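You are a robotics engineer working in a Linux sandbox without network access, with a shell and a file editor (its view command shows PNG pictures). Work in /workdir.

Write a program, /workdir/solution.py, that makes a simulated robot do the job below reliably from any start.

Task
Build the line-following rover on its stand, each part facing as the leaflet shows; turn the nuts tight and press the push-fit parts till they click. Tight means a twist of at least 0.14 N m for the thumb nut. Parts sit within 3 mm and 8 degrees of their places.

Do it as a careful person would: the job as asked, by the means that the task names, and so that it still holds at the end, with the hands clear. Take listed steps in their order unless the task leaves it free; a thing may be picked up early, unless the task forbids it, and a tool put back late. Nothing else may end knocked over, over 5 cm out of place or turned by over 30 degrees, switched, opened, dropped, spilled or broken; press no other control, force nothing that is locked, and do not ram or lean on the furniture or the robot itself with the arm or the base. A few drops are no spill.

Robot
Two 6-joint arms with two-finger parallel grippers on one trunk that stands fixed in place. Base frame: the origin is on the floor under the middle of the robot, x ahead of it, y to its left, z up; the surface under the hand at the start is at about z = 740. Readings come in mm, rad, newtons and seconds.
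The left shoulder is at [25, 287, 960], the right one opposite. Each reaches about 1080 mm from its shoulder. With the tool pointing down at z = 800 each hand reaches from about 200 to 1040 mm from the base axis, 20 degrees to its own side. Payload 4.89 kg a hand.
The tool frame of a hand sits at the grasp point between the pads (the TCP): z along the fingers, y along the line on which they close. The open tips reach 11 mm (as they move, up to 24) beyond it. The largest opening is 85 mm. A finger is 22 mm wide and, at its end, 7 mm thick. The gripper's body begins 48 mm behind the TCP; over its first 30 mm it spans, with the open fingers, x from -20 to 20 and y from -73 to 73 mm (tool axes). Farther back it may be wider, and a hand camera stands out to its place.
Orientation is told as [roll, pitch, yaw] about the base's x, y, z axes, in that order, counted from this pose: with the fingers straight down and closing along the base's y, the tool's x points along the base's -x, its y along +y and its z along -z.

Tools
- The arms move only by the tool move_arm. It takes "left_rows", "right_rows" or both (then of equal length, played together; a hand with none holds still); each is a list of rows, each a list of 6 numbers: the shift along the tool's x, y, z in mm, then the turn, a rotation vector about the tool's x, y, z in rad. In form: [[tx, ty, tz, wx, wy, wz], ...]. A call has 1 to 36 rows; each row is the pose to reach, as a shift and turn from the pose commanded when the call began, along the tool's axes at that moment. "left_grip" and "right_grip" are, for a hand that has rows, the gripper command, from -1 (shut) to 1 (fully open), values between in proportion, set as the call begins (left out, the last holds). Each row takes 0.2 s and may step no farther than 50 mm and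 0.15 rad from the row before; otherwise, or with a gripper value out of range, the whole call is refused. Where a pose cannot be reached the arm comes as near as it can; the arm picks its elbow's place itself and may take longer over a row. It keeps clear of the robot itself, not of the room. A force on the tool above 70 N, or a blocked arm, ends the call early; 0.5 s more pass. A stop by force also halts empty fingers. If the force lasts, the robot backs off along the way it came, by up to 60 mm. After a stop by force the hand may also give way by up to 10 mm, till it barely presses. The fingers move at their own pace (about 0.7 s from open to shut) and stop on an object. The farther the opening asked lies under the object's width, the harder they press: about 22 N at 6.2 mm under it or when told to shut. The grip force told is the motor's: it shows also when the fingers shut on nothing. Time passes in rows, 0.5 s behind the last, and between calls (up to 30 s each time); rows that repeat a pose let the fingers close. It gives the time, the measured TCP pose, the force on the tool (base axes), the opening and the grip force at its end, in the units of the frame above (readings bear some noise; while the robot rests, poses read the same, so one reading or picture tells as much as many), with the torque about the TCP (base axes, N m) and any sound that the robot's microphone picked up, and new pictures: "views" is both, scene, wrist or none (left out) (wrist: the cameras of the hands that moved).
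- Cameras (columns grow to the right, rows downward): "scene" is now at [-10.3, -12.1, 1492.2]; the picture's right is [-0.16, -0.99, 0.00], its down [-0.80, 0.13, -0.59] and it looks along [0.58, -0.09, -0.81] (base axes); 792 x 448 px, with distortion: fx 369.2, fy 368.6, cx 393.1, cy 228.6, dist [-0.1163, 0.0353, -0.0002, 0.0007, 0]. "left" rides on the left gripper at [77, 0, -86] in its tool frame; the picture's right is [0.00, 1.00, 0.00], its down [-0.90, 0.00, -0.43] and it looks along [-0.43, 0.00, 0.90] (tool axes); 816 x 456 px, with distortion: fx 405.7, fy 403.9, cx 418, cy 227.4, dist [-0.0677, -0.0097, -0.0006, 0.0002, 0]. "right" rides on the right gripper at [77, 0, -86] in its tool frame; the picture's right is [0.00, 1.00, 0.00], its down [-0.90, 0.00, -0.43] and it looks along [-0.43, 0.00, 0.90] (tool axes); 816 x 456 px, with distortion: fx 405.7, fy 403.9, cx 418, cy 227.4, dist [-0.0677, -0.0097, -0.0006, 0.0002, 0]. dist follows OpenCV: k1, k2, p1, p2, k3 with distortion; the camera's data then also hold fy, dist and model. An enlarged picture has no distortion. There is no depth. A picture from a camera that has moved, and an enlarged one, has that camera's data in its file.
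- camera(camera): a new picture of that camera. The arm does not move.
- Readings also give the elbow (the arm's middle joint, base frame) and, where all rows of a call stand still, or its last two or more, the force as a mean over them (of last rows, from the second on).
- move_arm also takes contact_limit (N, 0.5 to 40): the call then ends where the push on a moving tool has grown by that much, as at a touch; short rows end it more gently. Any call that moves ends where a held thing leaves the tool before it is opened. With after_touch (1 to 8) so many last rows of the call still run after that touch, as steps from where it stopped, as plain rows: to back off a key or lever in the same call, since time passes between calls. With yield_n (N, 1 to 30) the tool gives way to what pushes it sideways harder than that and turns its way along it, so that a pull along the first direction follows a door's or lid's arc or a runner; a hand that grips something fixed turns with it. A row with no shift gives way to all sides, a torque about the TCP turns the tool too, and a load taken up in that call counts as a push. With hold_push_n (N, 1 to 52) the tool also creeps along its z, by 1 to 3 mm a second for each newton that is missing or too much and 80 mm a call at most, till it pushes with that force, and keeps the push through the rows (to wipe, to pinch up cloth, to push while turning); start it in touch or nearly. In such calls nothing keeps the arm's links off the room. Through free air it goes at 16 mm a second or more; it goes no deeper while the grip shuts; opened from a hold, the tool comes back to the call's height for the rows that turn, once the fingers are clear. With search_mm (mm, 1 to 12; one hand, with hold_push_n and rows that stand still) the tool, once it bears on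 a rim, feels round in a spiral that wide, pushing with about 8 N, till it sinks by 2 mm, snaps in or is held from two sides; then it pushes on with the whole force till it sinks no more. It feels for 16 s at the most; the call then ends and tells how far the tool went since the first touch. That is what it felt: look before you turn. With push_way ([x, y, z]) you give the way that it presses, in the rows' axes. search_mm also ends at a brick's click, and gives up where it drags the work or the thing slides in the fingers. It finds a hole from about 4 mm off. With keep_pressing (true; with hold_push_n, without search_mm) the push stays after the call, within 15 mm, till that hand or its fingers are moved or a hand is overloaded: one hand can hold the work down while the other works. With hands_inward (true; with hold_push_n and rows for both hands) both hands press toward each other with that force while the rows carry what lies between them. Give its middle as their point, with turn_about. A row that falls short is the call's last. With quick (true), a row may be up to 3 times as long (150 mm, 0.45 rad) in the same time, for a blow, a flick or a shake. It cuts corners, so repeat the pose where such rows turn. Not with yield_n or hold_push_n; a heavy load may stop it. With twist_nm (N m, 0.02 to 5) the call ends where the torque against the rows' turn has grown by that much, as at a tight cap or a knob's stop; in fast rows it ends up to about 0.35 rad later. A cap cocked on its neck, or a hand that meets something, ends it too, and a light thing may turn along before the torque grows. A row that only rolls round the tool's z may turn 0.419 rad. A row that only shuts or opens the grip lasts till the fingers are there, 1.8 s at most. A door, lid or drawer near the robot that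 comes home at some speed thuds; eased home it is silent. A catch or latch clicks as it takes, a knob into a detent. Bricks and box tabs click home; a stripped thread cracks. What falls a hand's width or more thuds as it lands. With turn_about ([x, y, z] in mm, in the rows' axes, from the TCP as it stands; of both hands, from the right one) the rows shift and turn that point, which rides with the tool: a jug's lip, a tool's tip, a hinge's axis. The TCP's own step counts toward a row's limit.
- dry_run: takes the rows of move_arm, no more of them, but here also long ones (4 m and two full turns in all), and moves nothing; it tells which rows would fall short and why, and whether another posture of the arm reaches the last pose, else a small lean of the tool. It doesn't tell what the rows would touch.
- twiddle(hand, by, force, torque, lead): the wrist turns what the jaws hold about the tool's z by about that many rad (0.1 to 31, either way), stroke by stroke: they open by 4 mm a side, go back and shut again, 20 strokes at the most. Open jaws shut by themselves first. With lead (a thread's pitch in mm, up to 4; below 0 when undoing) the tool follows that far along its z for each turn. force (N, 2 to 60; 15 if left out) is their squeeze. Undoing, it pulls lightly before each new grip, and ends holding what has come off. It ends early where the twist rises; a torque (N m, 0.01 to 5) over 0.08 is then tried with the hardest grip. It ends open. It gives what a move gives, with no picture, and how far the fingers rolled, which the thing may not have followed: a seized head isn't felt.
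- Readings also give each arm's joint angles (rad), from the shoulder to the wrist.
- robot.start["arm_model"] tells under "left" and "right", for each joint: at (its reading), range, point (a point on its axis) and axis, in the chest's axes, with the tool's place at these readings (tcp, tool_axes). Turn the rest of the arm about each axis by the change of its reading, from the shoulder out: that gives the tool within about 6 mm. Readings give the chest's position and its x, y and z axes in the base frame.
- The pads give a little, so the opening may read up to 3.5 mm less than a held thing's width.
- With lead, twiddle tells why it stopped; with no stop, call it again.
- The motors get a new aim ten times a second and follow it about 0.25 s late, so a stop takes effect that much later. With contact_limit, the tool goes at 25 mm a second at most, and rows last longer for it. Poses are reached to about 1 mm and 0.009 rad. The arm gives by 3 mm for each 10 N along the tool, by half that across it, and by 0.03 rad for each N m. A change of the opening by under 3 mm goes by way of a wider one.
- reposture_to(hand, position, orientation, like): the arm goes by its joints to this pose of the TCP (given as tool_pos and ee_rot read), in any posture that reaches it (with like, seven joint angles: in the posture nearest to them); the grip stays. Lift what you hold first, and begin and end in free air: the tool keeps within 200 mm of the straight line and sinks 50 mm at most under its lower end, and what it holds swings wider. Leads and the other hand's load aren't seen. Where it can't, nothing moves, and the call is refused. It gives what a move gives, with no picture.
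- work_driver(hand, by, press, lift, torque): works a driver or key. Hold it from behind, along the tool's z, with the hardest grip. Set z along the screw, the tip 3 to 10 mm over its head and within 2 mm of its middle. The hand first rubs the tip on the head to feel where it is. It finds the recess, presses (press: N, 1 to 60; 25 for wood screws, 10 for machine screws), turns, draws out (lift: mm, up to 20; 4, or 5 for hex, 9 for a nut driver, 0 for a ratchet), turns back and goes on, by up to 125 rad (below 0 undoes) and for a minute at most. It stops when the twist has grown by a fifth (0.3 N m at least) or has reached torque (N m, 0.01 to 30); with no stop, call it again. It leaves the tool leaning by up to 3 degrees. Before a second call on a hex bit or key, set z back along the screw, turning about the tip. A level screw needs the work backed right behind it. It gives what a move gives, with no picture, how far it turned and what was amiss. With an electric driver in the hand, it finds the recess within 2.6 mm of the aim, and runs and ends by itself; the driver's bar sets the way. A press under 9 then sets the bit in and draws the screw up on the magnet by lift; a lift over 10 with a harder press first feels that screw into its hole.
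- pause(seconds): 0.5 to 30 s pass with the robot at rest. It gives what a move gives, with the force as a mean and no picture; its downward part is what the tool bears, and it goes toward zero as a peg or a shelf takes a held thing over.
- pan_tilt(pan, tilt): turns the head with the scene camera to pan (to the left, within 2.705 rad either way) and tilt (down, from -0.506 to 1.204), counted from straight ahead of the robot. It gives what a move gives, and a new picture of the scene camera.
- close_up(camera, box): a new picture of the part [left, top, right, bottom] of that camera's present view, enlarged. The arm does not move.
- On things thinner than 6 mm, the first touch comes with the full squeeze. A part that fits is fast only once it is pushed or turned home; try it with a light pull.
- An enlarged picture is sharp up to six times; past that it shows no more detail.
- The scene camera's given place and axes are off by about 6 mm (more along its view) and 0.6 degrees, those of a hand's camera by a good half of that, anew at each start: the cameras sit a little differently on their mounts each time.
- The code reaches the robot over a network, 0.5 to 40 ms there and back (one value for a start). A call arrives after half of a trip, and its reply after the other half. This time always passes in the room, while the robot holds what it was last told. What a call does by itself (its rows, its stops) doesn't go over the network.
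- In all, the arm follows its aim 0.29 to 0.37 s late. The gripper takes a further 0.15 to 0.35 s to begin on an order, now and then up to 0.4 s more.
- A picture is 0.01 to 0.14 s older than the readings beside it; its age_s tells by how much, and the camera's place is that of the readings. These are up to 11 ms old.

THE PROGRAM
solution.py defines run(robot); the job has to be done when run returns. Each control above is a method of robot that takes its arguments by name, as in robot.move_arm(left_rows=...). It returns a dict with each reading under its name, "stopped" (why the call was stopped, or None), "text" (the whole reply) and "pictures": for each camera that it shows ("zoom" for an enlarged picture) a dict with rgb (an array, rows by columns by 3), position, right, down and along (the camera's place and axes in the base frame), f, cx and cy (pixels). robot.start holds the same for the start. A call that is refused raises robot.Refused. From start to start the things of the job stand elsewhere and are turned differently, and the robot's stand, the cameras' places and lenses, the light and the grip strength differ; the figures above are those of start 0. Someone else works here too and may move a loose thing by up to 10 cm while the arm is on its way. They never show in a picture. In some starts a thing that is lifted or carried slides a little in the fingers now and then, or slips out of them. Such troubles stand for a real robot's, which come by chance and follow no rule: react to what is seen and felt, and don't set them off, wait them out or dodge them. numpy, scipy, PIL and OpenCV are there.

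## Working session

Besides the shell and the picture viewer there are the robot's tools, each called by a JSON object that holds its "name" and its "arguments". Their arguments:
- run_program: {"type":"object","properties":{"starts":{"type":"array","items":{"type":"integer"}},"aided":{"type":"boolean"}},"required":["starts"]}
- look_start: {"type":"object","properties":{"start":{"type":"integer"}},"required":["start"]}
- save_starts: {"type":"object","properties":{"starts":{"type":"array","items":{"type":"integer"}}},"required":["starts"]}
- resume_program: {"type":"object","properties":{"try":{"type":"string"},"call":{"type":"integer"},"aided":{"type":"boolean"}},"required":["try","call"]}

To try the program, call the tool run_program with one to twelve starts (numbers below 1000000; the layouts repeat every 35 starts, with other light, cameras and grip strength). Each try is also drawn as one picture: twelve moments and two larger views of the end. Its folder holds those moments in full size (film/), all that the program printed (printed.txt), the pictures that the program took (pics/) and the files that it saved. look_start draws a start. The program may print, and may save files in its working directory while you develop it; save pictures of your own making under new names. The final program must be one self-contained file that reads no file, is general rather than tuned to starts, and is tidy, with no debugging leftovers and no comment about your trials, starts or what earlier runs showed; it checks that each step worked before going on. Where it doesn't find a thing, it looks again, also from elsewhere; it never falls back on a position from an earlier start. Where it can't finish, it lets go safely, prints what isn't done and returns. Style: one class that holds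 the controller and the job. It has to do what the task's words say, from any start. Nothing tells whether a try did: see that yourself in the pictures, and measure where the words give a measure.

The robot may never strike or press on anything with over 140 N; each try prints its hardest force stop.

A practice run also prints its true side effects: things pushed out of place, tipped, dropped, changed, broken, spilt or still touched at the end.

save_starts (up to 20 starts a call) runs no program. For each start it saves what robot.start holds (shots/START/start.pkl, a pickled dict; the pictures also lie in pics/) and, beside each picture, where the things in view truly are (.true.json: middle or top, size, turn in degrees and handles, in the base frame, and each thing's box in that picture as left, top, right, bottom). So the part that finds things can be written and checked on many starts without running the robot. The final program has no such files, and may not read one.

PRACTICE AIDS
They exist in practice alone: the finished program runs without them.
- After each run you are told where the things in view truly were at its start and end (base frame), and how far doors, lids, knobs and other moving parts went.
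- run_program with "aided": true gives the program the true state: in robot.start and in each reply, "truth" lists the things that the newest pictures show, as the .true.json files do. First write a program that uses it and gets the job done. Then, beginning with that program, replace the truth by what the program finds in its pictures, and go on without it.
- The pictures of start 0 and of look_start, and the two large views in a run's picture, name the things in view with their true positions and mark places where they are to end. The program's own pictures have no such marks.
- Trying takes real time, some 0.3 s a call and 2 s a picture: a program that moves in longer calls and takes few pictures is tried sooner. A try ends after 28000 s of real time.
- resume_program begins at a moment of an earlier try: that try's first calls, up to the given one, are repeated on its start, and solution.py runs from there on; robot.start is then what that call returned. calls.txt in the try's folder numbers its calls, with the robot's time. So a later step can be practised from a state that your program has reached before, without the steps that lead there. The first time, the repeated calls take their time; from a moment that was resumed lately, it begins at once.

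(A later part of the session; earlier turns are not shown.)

```bash
cd /workdir && cat src/e_vision.py
```

```text
# ---------------------------------------------------------------- pictures

# For each colour: the ends of its line in the plane of ln(red / green) and ln(blue / green), the width of that line,
# and the least and most brightness, with the surroundings at 1.
TINTS = {'red': ((0.45, -0.03), (1.6, -0.25), 0.19, 0.1, 3),
         'blue': ((-0.2, 0.36), (-1.2, 1.2), 0.19, 0.1, 3),
         'green': ((-0.42, -0.25), (-1.6, -0.75), 0.18, 0.1, 3),
         'purple': ((0.15, 0.33), (0.8, 1.3), 0.16, 0.1, 3),
         'orange': ((0.44, -0.3), (0.75, -1.0), 0.13, 0.25, 3),
         'amber': ((0.44, -0.7), (0.55, -2.3), 0.17, 0.2, 3),
         'yellow': ((0.16, -0.8), (0.28, -2.8), 0.15, 0.15, 3),
         'teal': ((-0.17, 0.05), (-0.7, 0.2), 0.1, 0.1, 0.72),
         'white': ((-0.05, 0.03), (0.14, -0.22), 0.09, 0.55, 3),
         'black': ((-0.05, 0.02), (0.12, -0.2), 0.2, 0, 0.52),
         'metal': ((-0.15, 0.1), (0.2, -0.35), 0.1, 0.2, 3),
         'brass': ((0, -0.2), (0.25, -0.9), 0.15, 0.2, 3),
         'wood': ((0.14, -0.26), (0.36, -0.62), 0.06, 0.4, 1.6),
         'table': ((-0.02, 0), (-0.25, 0.14), 0.055, 0.5, 1.3)}
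GROUNDS = [COLOUR['wood'], COLOUR['table']]
LEVEL = 150.0  # the usual brightness of the surroundings


def likeness(rgb):
    """For each pixel and colour, from 0 to 1, how well a surface of that colour would explain it."""
    tint = np.log((rgb[..., [0, 2]] + 6) / (rgb[..., 1:2] + 6))
    brightness = rgb @ np.array([0.33, 0.47, 0.2]) / LEVEL
    result = np.ones(rgb.shape[:-1] + (len(COLOURS),), np.float32)
    for name, (start, end, width, least, most) in TINTS.items():
        line, offset = np.subtract(end, start), tint - start
        aside = offset - np.clip(offset @ line / (line @ line), 0, 1)[..., None] * line
        inside = np.clip((brightness - least) / 0.12 + 1, 0, 1) * np.clip((most - brightness) / 0.12 + 1, 0, 1)
        result[..., COLOUR[name]] = np.exp(-0.5 * ((aside ** 2).sum(-1) / width ** 2) ** 1.5) * inside
    return result


def evidence_table():
    """For each of 64^3 pixel values and each colour: from -1 (surely not that) to 1 (that, and no background)."""
    levels = np.arange(64) * 4 + 1.5
    like = likeness(np.stack(np.meshgrid(levels, levels, levels, indexing='ij'), -1).reshape(-1, 3))
    ground = np.repeat(like[:, GROUNDS].max(1, keepdims=True), len(COLOURS), 1)
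    ground[:, GROUNDS] = like[:, GROUNDS[::-1]]
    for shiny in ('white', 'brass'):
        like[:, COLOUR[shiny]] = np.maximum(like[:, COLOUR[shiny]], 0.8 * like[:, GROUNDS].max(1))
    table = like * (1 - ground) - (1 - like) * (1 + ground) / 2
    table[:, COLOUR['any']] = 0
    return table


EVIDENCE = evidence_table()


def balanced(rgb):
    """The picture with the colour cast taken out, so that table and boards look as usual."""
    rgb = cv2.GaussianBlur(rgb.astype(np.float32), (0, 0), 0.7)
    sample = rgb[::12, ::12].reshape(-1, 3)
    brightness = sample.mean(1)
    sample = sample[brightness > 0.6 * np.percentile(brightness, 75)]
    gain = np.clip(LEVEL / np.median(sample.mean(1)), 0.75, 1.6)
    shifts = np.linspace(-0.16, 0.16, 9)
    casts = np.array([[red, 0, blue] for red in shifts for blue in shifts])
    like = likeness(sample[::4] * gain * np.exp(casts)[:, None])
    merit = like[..., GROUNDS].max(-1).mean(1) - 3 * (casts ** 2).sum(1)
    weight = np.exp((merit - merit.max()) / 0.02)
    return rgb * (gain * np.exp(weight @ casts / weight.sum())).astype(np.float32)


def make_view(picture, camera, screens=()):
    """A picture without distortion, its camera's pose, and the (body, pose) pairs that may hide things in it."""
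    rgb = balanced(picture['rgb'])
    return Record(rgb=(rgb / np.maximum(rgb.max(2, keepdims=True) / 255, 1)).astype(np.uint8),
                  lab=cv2.cvtColor(np.minimum(rgb / 300, 1), cv2.COLOR_RGB2Lab), camera=camera, eye=camera[:3, 3],
                  focal=picture['f'], centre=np.array([picture['cx'], picture['cy']]) - 0.5,
                  size=np.array(rgb.shape[1::-1]), screens=list(screens), earlier=None)


def screened(view, things, without=None):
    """The same view with more things that may hide something in it, and without a body that is looked for."""
    screens = [pair for pair in view.screens if pair[0] is not without] + [(t.body, t.pose) for t in things]
    return Record(**{**vars(view), 'screens': screens})


def project(view, points):
    local = apply(inverse(view.camera), points)
    return local[..., :2] / np.maximum(local[..., 2:], 1) * view.focal + view.centre


def rays(view, pixels):
    flat = (np.asarray(pixels, float) - view.centre) / view.focal
    return unit(np.concatenate([flat, np.ones_like(flat[..., :1])], -1)) @ view.camera[:3, :3].T


def seen(view, points):
    """Which points are in the picture with nothing known before them."""
    pixels = project(view, points)
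    clear = ((pixels > 3) & (pixels < view.size - 4)).all(1)
    far = np.linalg.norm(points - view.eye, axis=1)
    for body, place in view.screens:
        depth = cast(body, apply(inverse(place), view.eye), unit(points - view.eye) @ place[:3, :3])
        clear &= depth.min(0) > far - 1
    return clear


def sample(image, pixels):
    return cv2.remap(image, pixels.astype(np.float32), None, cv2.INTER_LINEAR, borderMode=cv2.BORDER_REPLICATE)


def codes(rgb):
    """Each pixel's row in the table of evidence."""
    level = (rgb // 4).astype(np.int32)
    return (level[..., 0] * 64 + level[..., 1]) * 64 + level[..., 2]


# ---------------------------------------------------------------- fitting shapes to pictures

AREA_WORTH = 1 / 6
FAINT, FOUND, LIKELY, CERTAIN = 0.1, 0.2, 0.35, 0.5  # shares of evidence, from barely seen to beyond doubt


def surface(body, eye):
    """An even scatter of the body's points that face the eye, their colours, and the area that each stands for."""
    middle = (body.low + body.high) / 2
    axes = between(Z, middle - eye)
    span = (body.corners - middle) @ axes[:, :2]
    step = max(0.7 * body.spacing, np.sqrt(np.prod(np.ptp(span, axis=0)) / 700))
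    lines = [np.arange(low, high, step) for low, high in zip(1.08 * span.min(0), 1.08 * span.max(0))]
    along = unit(middle + np.stack(np.meshgrid(*lines), -1).reshape(-1, 2) @ axes[:, :2].T - eye)
    depth = cast(body, eye, along)
    met = np.isfinite(depth.min(0))
    return eye + along[met] * depth.min(0)[met, None], body.colour[depth.argmin(0)[met]], step ** 2


def edges_near(view, body, place, reach):
    """Looks across the body's outline, by `reach` either way, for the three likeliest edges at each point."""
    line = outline(body, apply(inverse(place), view.eye))
    points, out = apply(place, line.points), line.out @ place[:3, :3].T
    keep = seen(view, points) & seen(view, points + out * min(reach, 2))
    if keep.sum() < 4:
        return None
    points, out, inner, outer = points[keep], out[keep], line.inner[keep], line.outer[keep]
    tangents = body.edges[line.index[keep], 3:6] @ place[:3, :3].T
    pixels = project(view, points)
    ahead = project(view, points + tangents) - pixels
    scale = view.focal / np.median((points - view.eye) @ view.camera[:3, 2])
    along = unit(ahead)
    normal = along[:, ::-1] * (1, -1)
    normal *= np.sign(((project(view, points + out) - pixels) * normal).sum(1, keepdims=True) + 1e-9)
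    step = max(0.5, reach * scale / 24)
    lag = max(1, round(1 / step))
    offsets = step * np.arange(-(count := int(max(reach * scale, 2) / step) + 4 * lag), count + 1)
    grid = pixels[:, None] + offsets[:, None] * normal[:, None]
    lab = sum(sample(view.lab, grid + shift * along[:, None]) for shift in (-1.5, 0, 1.5)) / 3 * (1, 1.5, 1.5)
    slope = np.linalg.norm(lab[:, 2 * lag:] - lab[:, :-2 * lag], axis=2)[:, 2 * lag:-2 * lag]
    code = codes(sample(view.rgb, grid))
    ours = EVIDENCE[code, inner[:, None]] - EVIDENCE[code, outer[:, None]]
    change = (ours[:, :-6 * lag] - ours[:, 6 * lag:]) / 2
    worth = slope / (slope + 5) * np.clip(0.75 + change, 0.15, 1.25)
    before, peak, after = slope[:, :-2], slope[:, 1:-1], slope[:, 2:]
    worth = worth[:, 1:-1] * (peak >= before) * (peak > after)
    found = offsets[3 * lag + 1:-3 * lag - 1] + step * np.clip(
        0.5 * (before - after) / np.minimum(before - 2 * peak + after, -1e-6), -0.5, 0.5)
    best = np.argsort(-worth, axis=1)[:, :3]
    pull = np.stack([((project(view, points + axis * 0.01) - pixels) * normal).sum(1) for axis in (X, Y, Z)], 1)
    length = np.minimum(np.linalg.norm(ahead, axis=1) / scale, 1) * body.spacing * np.where(line.crease[keep], 0.2, 1)
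    return Record(points=points, pull=pull * 100 / scale, length=length, grain=1 / scale,
                  found=np.take_along_axis(found, best, 1) / scale, worth=np.take_along_axis(worth, best, 1))


def stiffness(shift, angle, axes=np.eye(3)):
    """How firmly a pose is believed, from the spread of its place and of its angles along some axes."""
    spread = np.r_[np.broadcast_to(shift, 3), np.broadcast_to(angle, 3)]
    both = np.kron(np.eye(2), axes)
    return both @ np.diag(spread ** -2.0) @ both.T


LOOSELY = stiffness(6, 0.25)


def twist_between(a, b):
    return np.r_[b[:3, 3] - a[:3, 3], turn_vector(b[:3, :3] @ a[:3, :3].T)]


def refine(body, place, views, reaches, belief=LOOSELY):
    """Moves a pose until the body's outline lies on edges of the views. Gives the pose and its stiffness."""
    start, firmness = place, belief
    for reach in reaches:
        parts = [e for e in (edges_near(view, body, place, reach) for view in views) if e]
        if not parts:
            break
        points, pull, length, found, worth = (np.concatenate([getattr(e, name) for e in parts])
                                              for name in ('points', 'pull', 'length', 'found', 'worth'))
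        noise = np.concatenate([np.full(len(e.points), np.hypot(0.12, 0.4 * e.grain)) for e in parts])[:, None]
        lever = np.c_[pull, np.cross(points - place[:3, 3], pull)]
        step, back = np.zeros(6), twist_between(place, start)
        for width in reach * np.array([0.7, 0.6, 0.5, 0.4, 0.3, 0.25, 0.2, 0.2]):
            near = worth * np.exp(-0.5 * (found - (lever @ step)[:, None]) ** 2 / (width ** 2 + noise ** 2))
            share = near / (near.sum(1, keepdims=True) + 0.25) * length[:, None] / 8 / noise ** 2
            firmness = belief + lever.T @ (lever * share.sum(1, keepdims=True))
            step = np.linalg.solve(firmness, lever.T @ (share * found).sum(1) + belief @ back)
        place = pose(place[:3, 3] + step[:3], turn(step[3:]) @ place[:3, :3])
    return place, firmness


def rate(body, place, views, slack=0.35):
    """How well the views bear out a pose: the sum of the evidence, the most it could be, and its share of that."""
    on_edges = on_faces = length = extent = 0.0
    for view in views:
        edges = edges_near(view, body, place, 3 * slack)
        if not edges:
            continue
        near = np.exp(-0.5 * edges.found ** 2 / (slack ** 2 + edges.grain ** 2))
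        on_edges += (2 * np.minimum(edges.worth * near, 0.8).max(1) - 0.6) @ edges.length
        length += edges.length.sum()
        points, colours, area = surface(body, apply(inverse(place), view.eye))
        points = apply(place, points)
        pixels, shown = sample(view.rgb, project(view, points)[None])[0], seen(view, points)
        on_faces += EVIDENCE[codes(pixels), colours][shown].sum() * area * AREA_WORTH
        extent += shown.sum() * area * AREA_WORTH
    total, amount = on_edges + on_faces, length + extent
    share = min(total / max(amount, 1), 1.5 * on_edges / max(length, 1))
    return Record(pose=place, total=total, amount=amount, share=share)


def fitted(body, place, views, reaches, belief=LOOSELY, slack=0.35):
    """A pose refined and rated."""
    return rate(body, refine(body, place, views, reaches, belief)[0], views, slack)


def refine_widely(body, place, views, stride, belief):
    """The best fit that is reached from a pose, or from a stride beside it on the level."""
    guesses = [shifted(place, stride * np.array([x, y, 0])) for x, y in itertools.product((-1, 0, 1), repeat=2)]
    reaches = stride * np.array([1, 0.5, 0.25, 0.15])
    fits = [fitted(body, guess, views, reaches, belief, stride / 14) for guess in guesses]
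    return max(fits, key=lambda fit: fit.total)


def patch(view, centre, radius, grain):
    """The view around a point, square to the line of sight: maps of edges in six directions, then of each colour."""
    axes = between(Z, centre - view.eye)
    line = np.arange(-(half := int(radius / grain)), half + 1) * grain
    points = centre + np.stack(np.meshgrid(line, line), -1) @ axes[:, :2].T
    shown = seen(view, points[::3, ::3].reshape(-1, 3) - axes[:, 2] * radius / 2).reshape((2 * half) // 3 + 1, -1)
    shown = cv2.resize(shown.astype(np.float32), points.shape[:2])
    pixels = project(view, points)
    blur = max(0.4 * grain * view.focal / np.linalg.norm(centre - view.eye), 0.3)
    lab, rgb = (sample(cv2.GaussianBlur(image, (0, 0), blur), pixels) for image in (view.lab, view.rgb))
    right, down = (cv2.Sobel(lab, cv2.CV_32F, *way) / 4 for way in ((1, 0), (0, 1)))
    maps = []
    for angle in np.arange(6) * np.pi / 6:
        c, s = np.float32(np.cos(angle)), np.float32(np.sin(angle))
        edge = np.linalg.norm(c * right + s * down, axis=2) - np.linalg.norm(c * down - s * right, axis=2) - 1.5
        edge = np.maximum(edge, 0)
        maps.append(2 * cv2.GaussianBlur(cv2.dilate(edge / (edge + 5), np.ones((2, 2))), (0, 0), 0.8) - 0.6)
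    maps = np.concatenate([maps, np.moveaxis(EVIDENCE[codes(rgb)], 2, 0)]) * shown
    return Record(maps=maps.astype(np.float32), axes=axes, eye=view.eye, half=half)


def match(body, place, area, shifts, grain):
    """The evidence in a patch for the body at a pose, with each of these shifts."""
    eye = apply(inverse(place), area.eye)
    line, (points, colours, weight) = outline(body, eye), surface(body, eye)
    axes = place[:3, :3].T @ area.axes
    out, tangents = line.out @ axes, body.edges[line.index, 3:6] @ axes
    layers = np.r_[np.round(np.arctan2(out[:, 1], out[:, 0]) * 6 / np.pi).astype(int) % 6, 6 + colours]
    weights = np.r_[np.hypot(tangents[:, 0], tangents[:, 1]) * body.spacing * np.where(line.crease, 0.2, 1),
                    np.full(len(points), weight * AREA_WORTH)].astype(np.float32)
    local = (np.r_[line.points, points] - eye) @ axes
    moves = np.round(shifts @ area.axes[:, :2] / grain).astype(int)
    first, size = moves.min(0), np.ptp(moves, axis=0) + 1
    corner = np.round(local[:, :2] / local[:, 2:] * np.linalg.norm(eye) / grain).astype(int) + area.half + first
    corner = np.clip(corner, 0, 2 * area.half + 1 - size)
    windows = np.lib.stride_tricks.sliding_window_view(area.maps, size[::-1], (1, 2))
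    scores = np.tensordot(weights, windows[layers, corner[:, 1], corner[:, 0]], 1)
    return scores[moves[:, 1] - first[1], moves[:, 0] - first[0]]


def resting_turns(part, yaws=None):
    """The ways in which a part may be turned when it lies on something level."""
    turns = []
    for up in part.rests:
        upright = part.spin is not None and abs(up[part.spin]) > 0.9
        for yaw in [0] if upright else np.arange(0, 2 * np.pi - 0.01, np.pi / 12) if yaws is None else yaws:
            axes = pose(axes=turn(Z * yaw) @ between(up, Z))
            if all(difference(part, axes, other)[1] > 0.01 for other in turns[-24:] if len(part.flips) > 1):
                turns.append(axes)
    return [t[:3, :3] for t in turns]


def search(part, near, views, reach, floors, turns, tilts=0, keep=6):
    """The likeliest poses of a part that lies within reach of a point, on a floor at one of these heights."""
    body = part.body
    size = size_of(body)
    grain = max(0.55 * body.spacing, reach / 28)
    centre = np.r_[near[:2], np.mean(floors) + min(size / 2, lowest(body, turns[0]))]
    areas = [patch(view, centre, 1.15 * (size + reach) + np.ptp(floors) + 0.5 * size, grain) for view in views]
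    line = np.arange(-reach, reach + 0.01, grain)
    grid = np.stack(np.meshgrid(line, line, np.array(floors, float) - centre[2]), -1).reshape(-1, 3)
    grid = grid[np.hypot(grid[:, 0], grid[:, 1]) <= reach]

    def best_place(axes):
        shifts = grid + Z * lowest(body, axes)
        scores = sum(match(body, pose(centre, axes), area, shifts, grain) for area in areas)
        return Record(total=scores.max(), pose=pose(centre + shifts[scores.argmax()], axes))

    found = distinct(part, [best_place(axes) for axes in turns], 0.3)
    for _ in range(tilts):
        leans = [turn(Z * k * np.pi / 3) @ X * 0.3 for k in range(6)]
        found += [best_place(turn(lean) @ guess.pose[:3, :3]) for guess in found[:4] for lean in leans]
        found = distinct(part, found, 0.25)
    return [guess.pose for guess in distinct(part, found, 0.5)[:keep]]


def distinct(part, guesses, angle, most=12):
    """The best guesses, without those that are nearly the same as a better one."""
    kept = []
    for guess in sorted(guesses, key=lambda g: -g.total):
        if len(kept) < most and all((difference(part, guess.pose, k.pose) > np.array([8, angle])).any() for k in kept):
            kept.append(guess)
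    return kept


def settle(part, guesses, views, reaches=(4, 2, 1)):
    """Refines and rates guesses; gives the distinct ones, best first."""
    return distinct(part, [fitted(part.body, guess, views, reaches) for guess in guesses], 0.5)


def by_its_hole(place, views):
    """A wheel's pose, turned round if its hub's hole is on the other side. None if no view shows a face well."""
    view = max(views, key=lambda view: abs(unit(view.eye - place[:3, 3]) @ place[:3, 1]))
    facing = unit(view.eye - place[:3, 3]) @ place[:3, 1]
    place = place if facing > 0 else place @ HALF_TURN['z']
    ring = np.array([turn(Y * k * np.pi / 6) @ X for k in range(12)])
    points = apply(place, np.array([0.8, 1.6, 4.9])[:, None, None] * ring + 11 * Y)
    if abs(facing) < 0.55 or not seen(view, points[2]).all():
        return None
    light = sample(view.rgb, project(view, points))[..., :2].mean(2)
    return place if np.percentile(light[:2], 30) < 0.68 * np.median(light[2]) else place @ HALF_TURN['z']


def covered(view, solids_at):
    """The pixels that some (solid, pose) pairs take up."""
    mask = np.zeros(view.size[::-1], np.uint8)
    signs = np.array(list(itertools.product((1, -1), repeat=3)))
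    for solid, place in solids_at:
        corners = project(view, apply(place, solid.centre + signs * (solid.half + 1.5)))
        cv2.fillConvexPoly(mask, cv2.convexHull(np.clip(corners, -5000, 5000).astype(np.int32)), 1)
    return mask > 0


def novelty(view):
    """From 0 to 1, how unlike each pixel is to all those near it in the earlier view from about the same place."""
    pixels, near = np.stack(np.meshgrid(*map(np.arange, view.size)), -1), np.ones((7, 7))
    earlier = sample(view.earlier.lab.astype(np.float32), project(view.earlier, view.eye + 350 * rays(view, pixels)))
    excess = np.maximum(view.lab - cv2.dilate(earlier, near), cv2.erode(earlier, near) - view.lab)
    return np.clip(np.linalg.norm(np.maximum(excess, 0), axis=2) / 8 - 0.4, 0, 1)


def hints(view, part, known):
    """Where a picture has the part's colour, or for a shiny part news or contrast, that no known thing accounts for."""
    def pixels_of(test):
        return covered(view, [(solid, t.pose) for t in known for solid in t.body.solids if test(solid)])

    evidence = EVIDENCE[codes(view.rgb), part.colour]
    heat = np.maximum(evidence, 0)
    if part not in SHINY:
        heat[pixels_of(lambda solid: solid.colour in (part.colour, COLOUR['white']))] = 0
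    elif view.earlier:
        heat = novelty(view) * (evidence > -0.6) * ~pixels_of(lambda solid: solid.colour == part.colour)
    else:
        heat[pixels_of(lambda solid: COLOURS[solid.colour] in (COLOURS[part.colour], 'white', 'metal', 'any'))] = 0
        lab = np.clip(view.lab * 2 + (0, 128, 128), 0, 255).astype(np.uint8)
        contrast = np.linalg.norm(lab.astype(np.float32) - cv2.medianBlur(lab, int(view.focal / 16) * 2 + 1), axis=2)
        contrast[pixels_of(lambda solid: solid.colour != COLOUR['wood'] or solid.half.max() < 60)] = 0
        heat = np.maximum(heat / 2, np.clip(contrast / 30 - 0.15, 0, 1) * (evidence > -0.45))
    shown = ~covered(view, [(solid, place) for body, place in view.screens for solid in body.solids])
    return np.dstack([heat * shown, shown]).astype(np.float32)


def spots(part, views, known, levels, most):
    """The places on some levels, each a grid of points 6 mm apart, where the views agree best that the part may be."""
    images, found = [hints(view, part, known) for view in views], []
    for level in levels:
        grid = cv2.resize(level, None, fx=2.4, fy=2.4)
        total = sum(cv2.remap(image, project(view, grid).astype(np.float32), None, cv2.INTER_LINEAR)
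                    for view, image in zip(views, images))
        heat = cv2.GaussianBlur(total[..., 0] / (total[..., 1] + 0.3), (0, 0), max(size_of(part.body) / 12, 1.6))
        long = 2 * int(size_of(part.body) / 2.5) + 15
        heat -= np.maximum(*[cv2.morphologyEx(heat, cv2.MORPH_OPEN, np.ones(size)) for size in ((1, long), (long, 1))])
        peaks = (heat == cv2.dilate(heat, np.ones((9, 9)))) & (heat > 0.04)
        found += zip(heat[peaks], grid[peaks])
    kept = []
    for _, place in sorted(found, key=lambda pair: -pair[0]):
        if all(np.hypot(*(place - other)[:2]) > 0.7 * size_of(part.body) for other in kept):
            kept.append(place)
    return kept[:most]


def between_boards(view, height):
    """The point on a level where the view is most like a gap between the two wooden boards."""
    grid = np.stack(np.meshgrid(np.arange(300, 1100, 10.0), np.arange(-900, 901, 10.0), height), -1)[:, :, 0]
    wood = cv2.blur(EVIDENCE[codes(sample(view.rgb, project(view, grid))), COLOUR['wood']], (22, 26))
    merit = np.roll(wood, 24, 0) + np.roll(wood, -24, 0) - wood / 2
    return grid[np.unravel_index(merit.argmax(), merit.shape)]


def best_views(views, point, radius, count=3):
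    """The views that show all round a point from nearest."""
    ring = point + radius * np.array([(0, 0, 0), X, -X, Y, -Y, Z])
    shown = [(seen(view, ring).mean(), view) for view in views]
    shown.sort(key=lambda pair: np.linalg.norm(pair[1].eye - point) / (pair[0] + 0.01))
    return [view for share, view in shown[:count] if share > 0.3]


def hand_eye(views, fits):
    """From fits of one fixed body in several views: the error of the camera's mount, and the body's true pose."""
    first, effects, weights = fits[0][0], [], []
    for view, (place, firmness) in zip(views, fits):
        axes, none = view.camera[:3, :3], np.zeros((3, 3))
        swing = np.cross(axes.T, place[:3, 3] - view.eye).T
        effects.append(np.block([[np.eye(3), none, -axes, -swing], [none, np.eye(3), none, -axes]]))
        weights.append(inverse(inverse(firmness) + inverse(stiffness(0.15, 0.001))))
    twists, trust = [twist_between(first, place) for place, _ in fits], np.ones(len(fits))
    for _ in range(6):
        normal = np.diag(np.r_[np.zeros(6), np.full(3, 5.0 ** -2), np.full(3, 0.01 ** -2)])
        normal += sum(t * e.T @ w @ e for t, e, w in zip(trust, effects, weights))
        solution = np.linalg.solve(normal, sum(t * e.T @ w @ d for t, e, w, d in zip(trust, effects, weights, twists)))
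        misses = [d - e @ solution for e, d in zip(effects, twists)]
        trust = np.array([1 / (1 + m @ w @ m / 40) for m, w in zip(misses, weights)])
    body_shift, body_turn, mount_shift, mount_turn = solution.reshape(4, 3)
    return pose(mount_shift, turn(mount_turn)), pose(first[:3, 3] + body_shift, turn(body_turn) @ first[:3, :3])


def true_mount(views, mount, place):
    """A hand camera's mount and the chassis' pose, from rough ones and views of it. None if too few views show it."""
    for reach in (30, 6):
        shown, fits = [], []
        for view in views:
            view.camera = view.tool @ mount
            view.eye = view.camera[:3, 3]
            guess = search(CHASSIS, place[:3, 3], [view], reach, [place[2, 3] - 3], [place[:3, :3]])[0]
            fit = refine(CHASSIS.body, guess, [view], (5, 2.5, 1.2, 0.7))
            if rate(CHASSIS.body, fit[0], [view]).share > FAINT:
                shown.append(view)
                fits.append(fit)
        if len(shown) < 4:
            return None
        error, place = hand_eye(shown, fits)
        mount, place = mount @ error, pose(place[:3, 3], between(place[:3, 2], Z) @ place[:3, :3])
    return mount, place
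```

```bash
cd /workdir && cat src/a_geom.py src/d_arm.py; cat dev/off.py dev/tools.py dev/ed.py dev/build.py
```

```text
"""Builds the line-following rover on its stand, step by step as the leaflet shows.

Lengths are in mm and angles in rad; a pose is a 4x4 matrix. The parts are found by
fitting their shapes to pictures, and seated by feel.
"""
import itertools
from types import SimpleNamespace as Record

import cv2
import numpy as np
from numpy.linalg import inv as inverse
from scipy.ndimage import minimum_filter1d
from scipy.spatial import cKDTree
from scipy.spatial.transform import Rotation

X, Y, Z = np.eye(3)


# ---------------------------------------------------------------- poses

def unit(v):
    v = np.asarray(v, float)
    return v / np.maximum(np.linalg.norm(v, axis=-1, keepdims=True), 1e-12)


def turn(vector):
    return Rotation.from_rotvec(vector).as_matrix()


def turn_vector(matrix):
    return Rotation.from_matrix(matrix).as_rotvec()


def pose(place=(0, 0, 0), axes=np.eye(3)):
    matrix = np.eye(4)
    matrix[:3, :3], matrix[:3, 3] = axes, place
    return matrix


def apply(matrix, points):
    return np.asarray(points, float) @ matrix[:3, :3].T + matrix[:3, 3]


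def shifted(matrix, shift):
    return pose(matrix[:3, 3] + shift, matrix[:3, :3])


def between(a, b):
    """The smallest turn that takes direction a to direction b."""
    a, b = unit(a), unit(b)
    axis = np.cross(a, b)
    if np.linalg.norm(axis) < 1e-6 and a @ b < 0:
        return turn(np.pi * unit(np.cross(a, X if abs(a[0]) < 0.9 else Y)))
    return turn(unit(axis) * np.arctan2(np.linalg.norm(axis), a @ b))


def gap(a, b):
    """Distance and angle between two poses."""
    return np.linalg.norm(a[:3, 3] - b[:3, 3]), np.linalg.norm(turn_vector(a[:3, :3].T @ b[:3, :3]))


def downward(yaw=0.0, lean=0.0):
    """Tool axes with the fingers down; a positive lean turns the hand camera toward the vertical."""
    return turn(Z * yaw) @ turn(Y * lean) @ np.diag([-1.0, 1.0, -1.0])



# ---------------------------------------------------------------- the arms

SIDE = {'left': 1, 'right': -1}
OPEN = 85.0
HAND_CAMERA = pose((77, 0, -86), np.array([[0, 1, 0], [-0.9026, 0, -0.4305], [-0.4305, 0, 0.9026]]).T)
SHOULDER = np.array([60, -420, 960])  # where the right arm's first two axes meet
WRIST_RANGE = 2.95
JOINT_RADIUS = 90.0


def tip(width):
    """How far the finger tips reach past the grasp point at an opening."""
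    return np.sqrt(57.13 ** 2 - (37.57 - (OPEN - width) / 2) ** 2) - 32.74


def fingers(inner, outer=None):
    """The room that the fingers take at an opening, or while they move between two."""
    outer = inner if outer is None else outer
    end, start = tip(inner), tip(outer)

    def pair(half, near, far, top, bottom):
        near, far = inner / 2 + near, outer / 2 + far
        return [box('black', (0, side * (near + far) / 2, (start - top + end - bottom) / 2),
                    (2 * half, far - near, end - bottom - start + top)) for side in (1, -1)]

    return pair(11, 0, 7.5, 38, 0) + pair(7, 7, 14, 42, 6) + pair(19.5, 0, 33, 55, 39)


def gripper(inner, outer):
    """The room that the whole gripper takes."""
    knee = tip(inner) - 52
    return fingers(inner, outer) + [
        box('black', (0, 0, (knee - 95) / 2), (40, 135 + 16 * outer / OPEN, knee + 95)),
        rod('black', (0, 0, -135), 2, 81, 115), box('black', (67, 0, -95.5), (63, 45, 40)),
        box('black', (-44, 0, -99), (27, 39, 47)), rod('black', (0, 0, -245), 2, 130, 125)]


def posture(hand, tool):
    """How the arm stands for a tool pose: the last joint's angle, the reach to spare, and points along the wrist."""
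    mirror = np.array([1, -SIDE[hand], 1])
    across, closing, along, place = tool[:3].T * mirror
    wrist = place - 242 * along - SHOULDER
    pan = np.arctan2(wrist[1], wrist[0]) - np.arcsin(134 / max(np.hypot(wrist[0], wrist[1]), 135))
    ahead, aside = np.array([[np.cos(pan), np.sin(pan), 0], [-np.sin(pan), np.cos(pan), 0]])
    link = unit((along @ ahead) * Z - along[2] * ahead)
    forearm_end = wrist - 100 * link - 134 * aside
    reach = np.linalg.norm(forearm_end)
    spare = min(817 - reach, reach - 200, 400 * (0.85 - abs(along @ aside)), 400 * (0.9 - link[2]),
                wrist[0] - 190, 720 - wrist[1])
    joints = forearm_end + np.outer((0, 67, 134), aside)
    return Record(roll=np.arctan2(link @ closing, -link @ across), spare=spare, joints=(joints + SHOULDER) * mirror)


def reachable(hand, tool, spare=12):
    stance = posture(hand, tool)
    return stance.spare > spare and abs(stance.roll) < WRIST_RANGE and tool[1, 3] * SIDE[hand] > -280


def hand_for(point):
    return 'left' if point[1] > 0 else 'right'


def path(hand, start, end, stride=40.0):
    """Poses along the straight line between two, turning the way that the last joint allows."""
    swing = turn_vector(between(start[:3, 2], end[:3, 2]))
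    first, last = posture(hand, start).roll, posture(hand, end).roll

    def at(share):
        tool = pose(start[:3, 3] + share * (end[:3, 3] - start[:3, 3]), turn(share * swing) @ start[:3, :3])
        return tool @ pose(axes=turn(Z * (first + share * (last - first) - posture(hand, tool).roll)))

    count = int(max(gap(start, end)[0] / stride, abs(last - first) / 0.13, np.linalg.norm(swing) / 0.13)) + 1
    while True:
        poses = [at(share) for share in np.arange(1, count) / count] + [end]
        if count > 100 or all(gap(a, b)[1] < 0.135 for a, b in zip([start] + poses, poses)):
            return poses
        count += 1 + count // 5


def cloud_of(points):
    return cKDTree(points, leafsize=32, balanced_tree=False, compact_nodes=False)


def nearest(solids, place, cloud, most, least=-np.inf):
    """How near a cloud of points comes to some solids at a pose: up to `most`, and only roughly if under `least`."""
    for solid in solids:
        if most < least:
            break
        close = cloud.query_ball_point(apply(place, solid.centre), np.linalg.norm(solid.half) + max(most, 0))
        if close:
            most = min(most, distance([solid], (cloud.data[close] - place[:3, 3]) @ place[:3, :3]).min())
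    return most


def clearance(hand, tool, opening, cloud, floor, load=None, most=25, least=-np.inf):
    """How near the arm, with its fingers between two openings and with its load, comes to a cloud or the floor."""
    solids, joints = gripper(*opening), posture(hand, tool).joints
    bottom = tool[2, 3] + min(s.centre @ tool[2, :3] - s.half @ np.abs(tool[2, :3]) for s in solids)
    most = min(most, bottom - floor, joints[:, 2].min() - JOINT_RADIUS - floor)
    if load:
        place = tool @ load.pose
        most = min(most, apply(place, load.body.corners)[:, 2].min() - floor)
        most = nearest(load.body.solids, place, cloud, most, least)
    most = nearest(solids, tool, cloud, most, least)
    return min(most, cloud.query(joints, distance_upper_bound=JOINT_RADIUS + max(most, 0))[0].min() - JOINT_RADIUS)


def grips(part, awkward):
    """The ways to hold a part that keep the gripper off it, each with the tool's pose in the part's frame and a cost.

    The awkward ones have the part beside the middle of the pads, or pinch it from its ends.
    """
    ways, own, found = list(part.holds), cloud_of(part.body.skin), []
    if awkward and part.spin is not None:
        axis, size = np.eye(3)[part.spin], part.body.high - part.body.low
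        ways.append(hold((part.body.high + part.body.low) / 2, axis, size @ axis, 0.55 * size * (1 - axis), 4))
    for (rank, way), sign, angle, less, aside in itertools.product(
            enumerate(ways), (1, -1), np.arange(24) * np.pi / 12, (0, 1.5, 3, 5, 7, 9), (0, 4, -4, 8, -8)):
        if (aside != 0 or rank == len(part.holds)) != awkward:
            continue
        across, depth = sign * way.across, way.depth - less
        along = turn(across * angle) @ np.roll(way.across, 1)
        axes = np.c_[np.cross(across, along), across, along]
        touch = way.touch @ axes
        bite = np.minimum(depth - touch[:, 2], 11 - np.abs(touch[:, 0] - aside)).max()
        tool = pose(way.centre + axes @ (aside, 0, depth - tip(way.width)), axes)
        if bite >= (2 if awkward else 3) and nearest(gripper(way.width + 2, way.width + 8), tool, own, 1, 0.4) > 0.4:
            cost = 0.3 * rank + 0.15 * less + 0.5 * max(4 - bite, 0) + 0.1 * abs(aside)
            found.append(Record(tool=tool, width=way.width, cost=cost))
    return found


def lean_of(tool):
    """How far the fingers point away from straight down."""
    return np.arccos(np.clip(-tool[..., 2, 2], -1, 1))


def slope_of(tool):
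    """How far the line of closing is from level."""
    return np.abs(tool[..., 2, 1])


def cheapest(options, extra, patience=8):
    """The least total and its option among (cost, option) pairs.

    `extra` is slow, so it is asked only if need be, and only `patience` more times once an option works.
    """
    least, best = np.inf, None
    for cost, option in sorted(options, key=lambda pair: pair[0]):
        patience -= best is not None
        if cost >= least or patience < 0:
            break
        total = cost + extra(option)
        if total < least:
            least, best = total, option
    return least, best
"""offline builder from a run's saved state"""
import glob,json,pickle,time,os
exec(open('/workdir/dev/tools.py').read())
KINDS.update({'b1':BOARDS[1],'b-1':BOARDS[-1]})
np.set_printoptions(precision=2,suppress=True,linewidth=200)
def offline(run,n):
    run=sorted(glob.glob(f'/workdir/runs/{run}*'))[0]; S=json.load(open(run+'/states.json'))[str(n)]
    s=RoverBuilder(Record(start={})); up=lambda p: thing(KINDS[p[0]],np.array(p[1]))
    s.table=S['table']; s.mounts={h:np.array(m) for h,m in S['mounts'].items()}; s.bases={k:up(p) for k,p in S['bases'].items()}
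    s.furniture=[up(p) for p in S['furniture']]; s.loose=[up(p) for p in S['loose']]; s.to_do=list(STEPS[S['n']:])
    for k,base in s.bases.items():
        fit=[st for st in STEPS[:S['n']] if st.kind is not DECK and st.on==k]
        if (k,len(fit)) not in _BODY: _BODY[k,len(fit)]=shape(base.body.solids+[x for st in fit for x in moved(st.kind.body.solids,st.pose)],base.body.spacing)
        base.body=_BODY[k,len(fit)]
    s.done=list(STEPS[:S['n']])
    return s
_BODY={}
def log(run): return pickle.load(open(sorted(glob.glob(f'/workdir/runs/{run}*'))[0]+'/log.pkl','rb'))
exec(open('/workdir/dev/lib.py').read())
def undist(pic):
    if 'dist' not in pic: return pic
    K=np.array([[pic['f'],0,pic['cx']],[0,pic['fy'],pic['cy']],[0,0,1]]); N=K.copy(); N[1,1]=K[0,0]
    return {**pic,'rgb':cv2.undistort(pic['rgb'],K,np.array(pic['dist'],float),None,N)}
def cam_of(pic):
    R=np.array([pic['right'],pic['down'],pic['along']],float).T; u,_,vt=np.linalg.svd(R); return pose(pic['position'],u@vt)
def paint(view,things,sc=1):
    im=cv2.resize(np.clip(view.rgb[:,:,::-1],0,255).astype(np.uint8),None,fx=sc,fy=sc,interpolation=cv2.INTER_CUBIC)
    for body,T in things:
        o=outline(body,apply(inverse(T),view.eye)); P=apply(T,o.points); ok=seen(view,P)
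        for (u,v),cr in zip(((project(view,P)+0.5)*sc-0.5)[ok],o.crease[ok]): cv2.circle(im,(int(u*16),int(v*16)),14,(0,255,0) if cr else (255,0,255),-1,cv2.LINE_AA,4)
    return im
def crop(view,things,centre,r,size=300):
    im=paint(view,things,2); u,v=project(view,np.array(centre,float))*2; s=r*2*view.focal/np.linalg.norm(view.eye-centre)
    return cv2.warpAffine(im,np.array([[size/2/s,0,size/2-u*size/2/s],[0,size/2/s,size/2-v*size/2/s]]),(size,size),flags=cv2.INTER_AREA)
def sheet(ims,cols,out='/workdir/tmp/m.png'):
    ims=list(ims); H=max(i.shape[0] for i in ims); W=max(i.shape[1] for i in ims)
    ims=[cv2.copyMakeBorder(i,0,H-i.shape[0],0,W-i.shape[1],0) for i in ims]
    while len(ims)%cols: ims.append(np.zeros_like(ims[0]))
    cv2.imwrite(out,np.vstack([np.hstack(ims[i:i+cols]) for i in range(0,len(ims),cols)]))
def brief(T): return f"{T[:3,3].round(1)} z{T[:3,2].round(2)} x{T[:3,0].round(2)}"
def crop(view,things,centre,r,size=300):
    u,v=project(view,np.array(centre,float)); s=r*view.focal/np.linalg.norm(view.eye-centre); k=size/2/s
    im=cv2.warpAffine(np.clip(view.rgb[:,:,::-1],0,255).astype(np.uint8),np.array([[k,0,size/2-u*k],[0,k,size/2-v*k]]),(size,size),flags=cv2.INTER_CUBIC)
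    for body,T in things:
        o=outline(body,apply(inverse(T),view.eye)); P=apply(T,o.points); ok=seen(view,P)
        for (a,b),cr in zip(((project(view,P)-(u,v))*k+size/2)[ok],o.crease[ok]): cv2.circle(im,(int(a*16),int(b*16)),16,(0,255,0) if cr else (255,0,255),-1,cv2.LINE_AA,4)
    return im
KINDS={k.name:k for k in [RED_MOTOR,BLUE_MOTOR,WHEEL,CELL,SENSOR,SPACER,DECK,NUT,CONTROLLER,SONAR,MAST,CHASSIS,STAND,DECK_REST,LEAFLET,*KEEP_OUT]}
def view_from(e,mounts=None):
    if e['pic']['rgb'].ndim<3: e={**e,'pic':{**e['pic'],'rgb':cv2.imdecode(e['pic']['rgb'],1)}}
    m=HAND_CAMERA if mounts is None else mounts[e['hand']]
    v=make_view(e['pic'],e['tool']@m,[(shape(fingers(e['width']),50),e['tool'])]); v.tool=e['tool']; v.hand=e['hand']; return v
def things_from(D):
    return [thing(KINDS.get(n) or BOARDS[1 if T[1,3]>D['things'][0][1][1,3] else -1],T) for n,T in D['things']]
A,B,C,D,V,J=['/workdir/src/'+x for x in('a_geom.py','b_shape.py','c_parts.py','d_arm.py','e_vision.py','f_job.py')]
T='/workdir/dev/tail_log.py'
def sub(f,a,b,many=False):
    s=open(f).read(); assert s.count(a)==1 or (many and s.count(a)),(f,a,s.count(a))
    open(f,'w').write(s.replace(a,b))
def span(f,a,b,new):
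    s=open(f).read(); i=s.index(a); j=s.index(b,i+1); open(f,'w').write(s[:i]+new+s[j:])
"""build.py [log [RUN STEP [UNTIL]] | devfile ...]: writes solution.py from src plus optional dev tails"""
import glob,sys,json
src=''.join(open(f).read() for f in sorted(glob.glob('/workdir/src/[a-z]_*.py')))
a=sys.argv[1:]; more=[x for x in a if x.startswith('+')]; a=[x for x in a if x not in more]
if a[:1]==['log']:
    src+='\n\n'+open('/workdir/dev/tail_log.py').read()
    if len(a)==2: src+=f'\n_UNTIL={a[1]}\n'
    if len(a)>2:
        run=glob.glob(f'/workdir/runs/{a[1]}*')[0]; S=json.load(open(run+'/states.json'))[a[2]]
        src+=f'\n_RESUME={S!r}\n'; print('resume',run.split('/')[-1],'call',S['call'])
        if len(a)>3: src+=f'_UNTIL={a[3]}\n'
else:
    for f in a: src+='\n\n'+open(f).read()
for f in more: src+='\n\n'+open('/workdir/dev/'+f[1:]+'.py').read()
compile(src,'solution.py','exec'); open('/workdir/solution.py','w').write(src); print(src.count('\n'),'lines')
```

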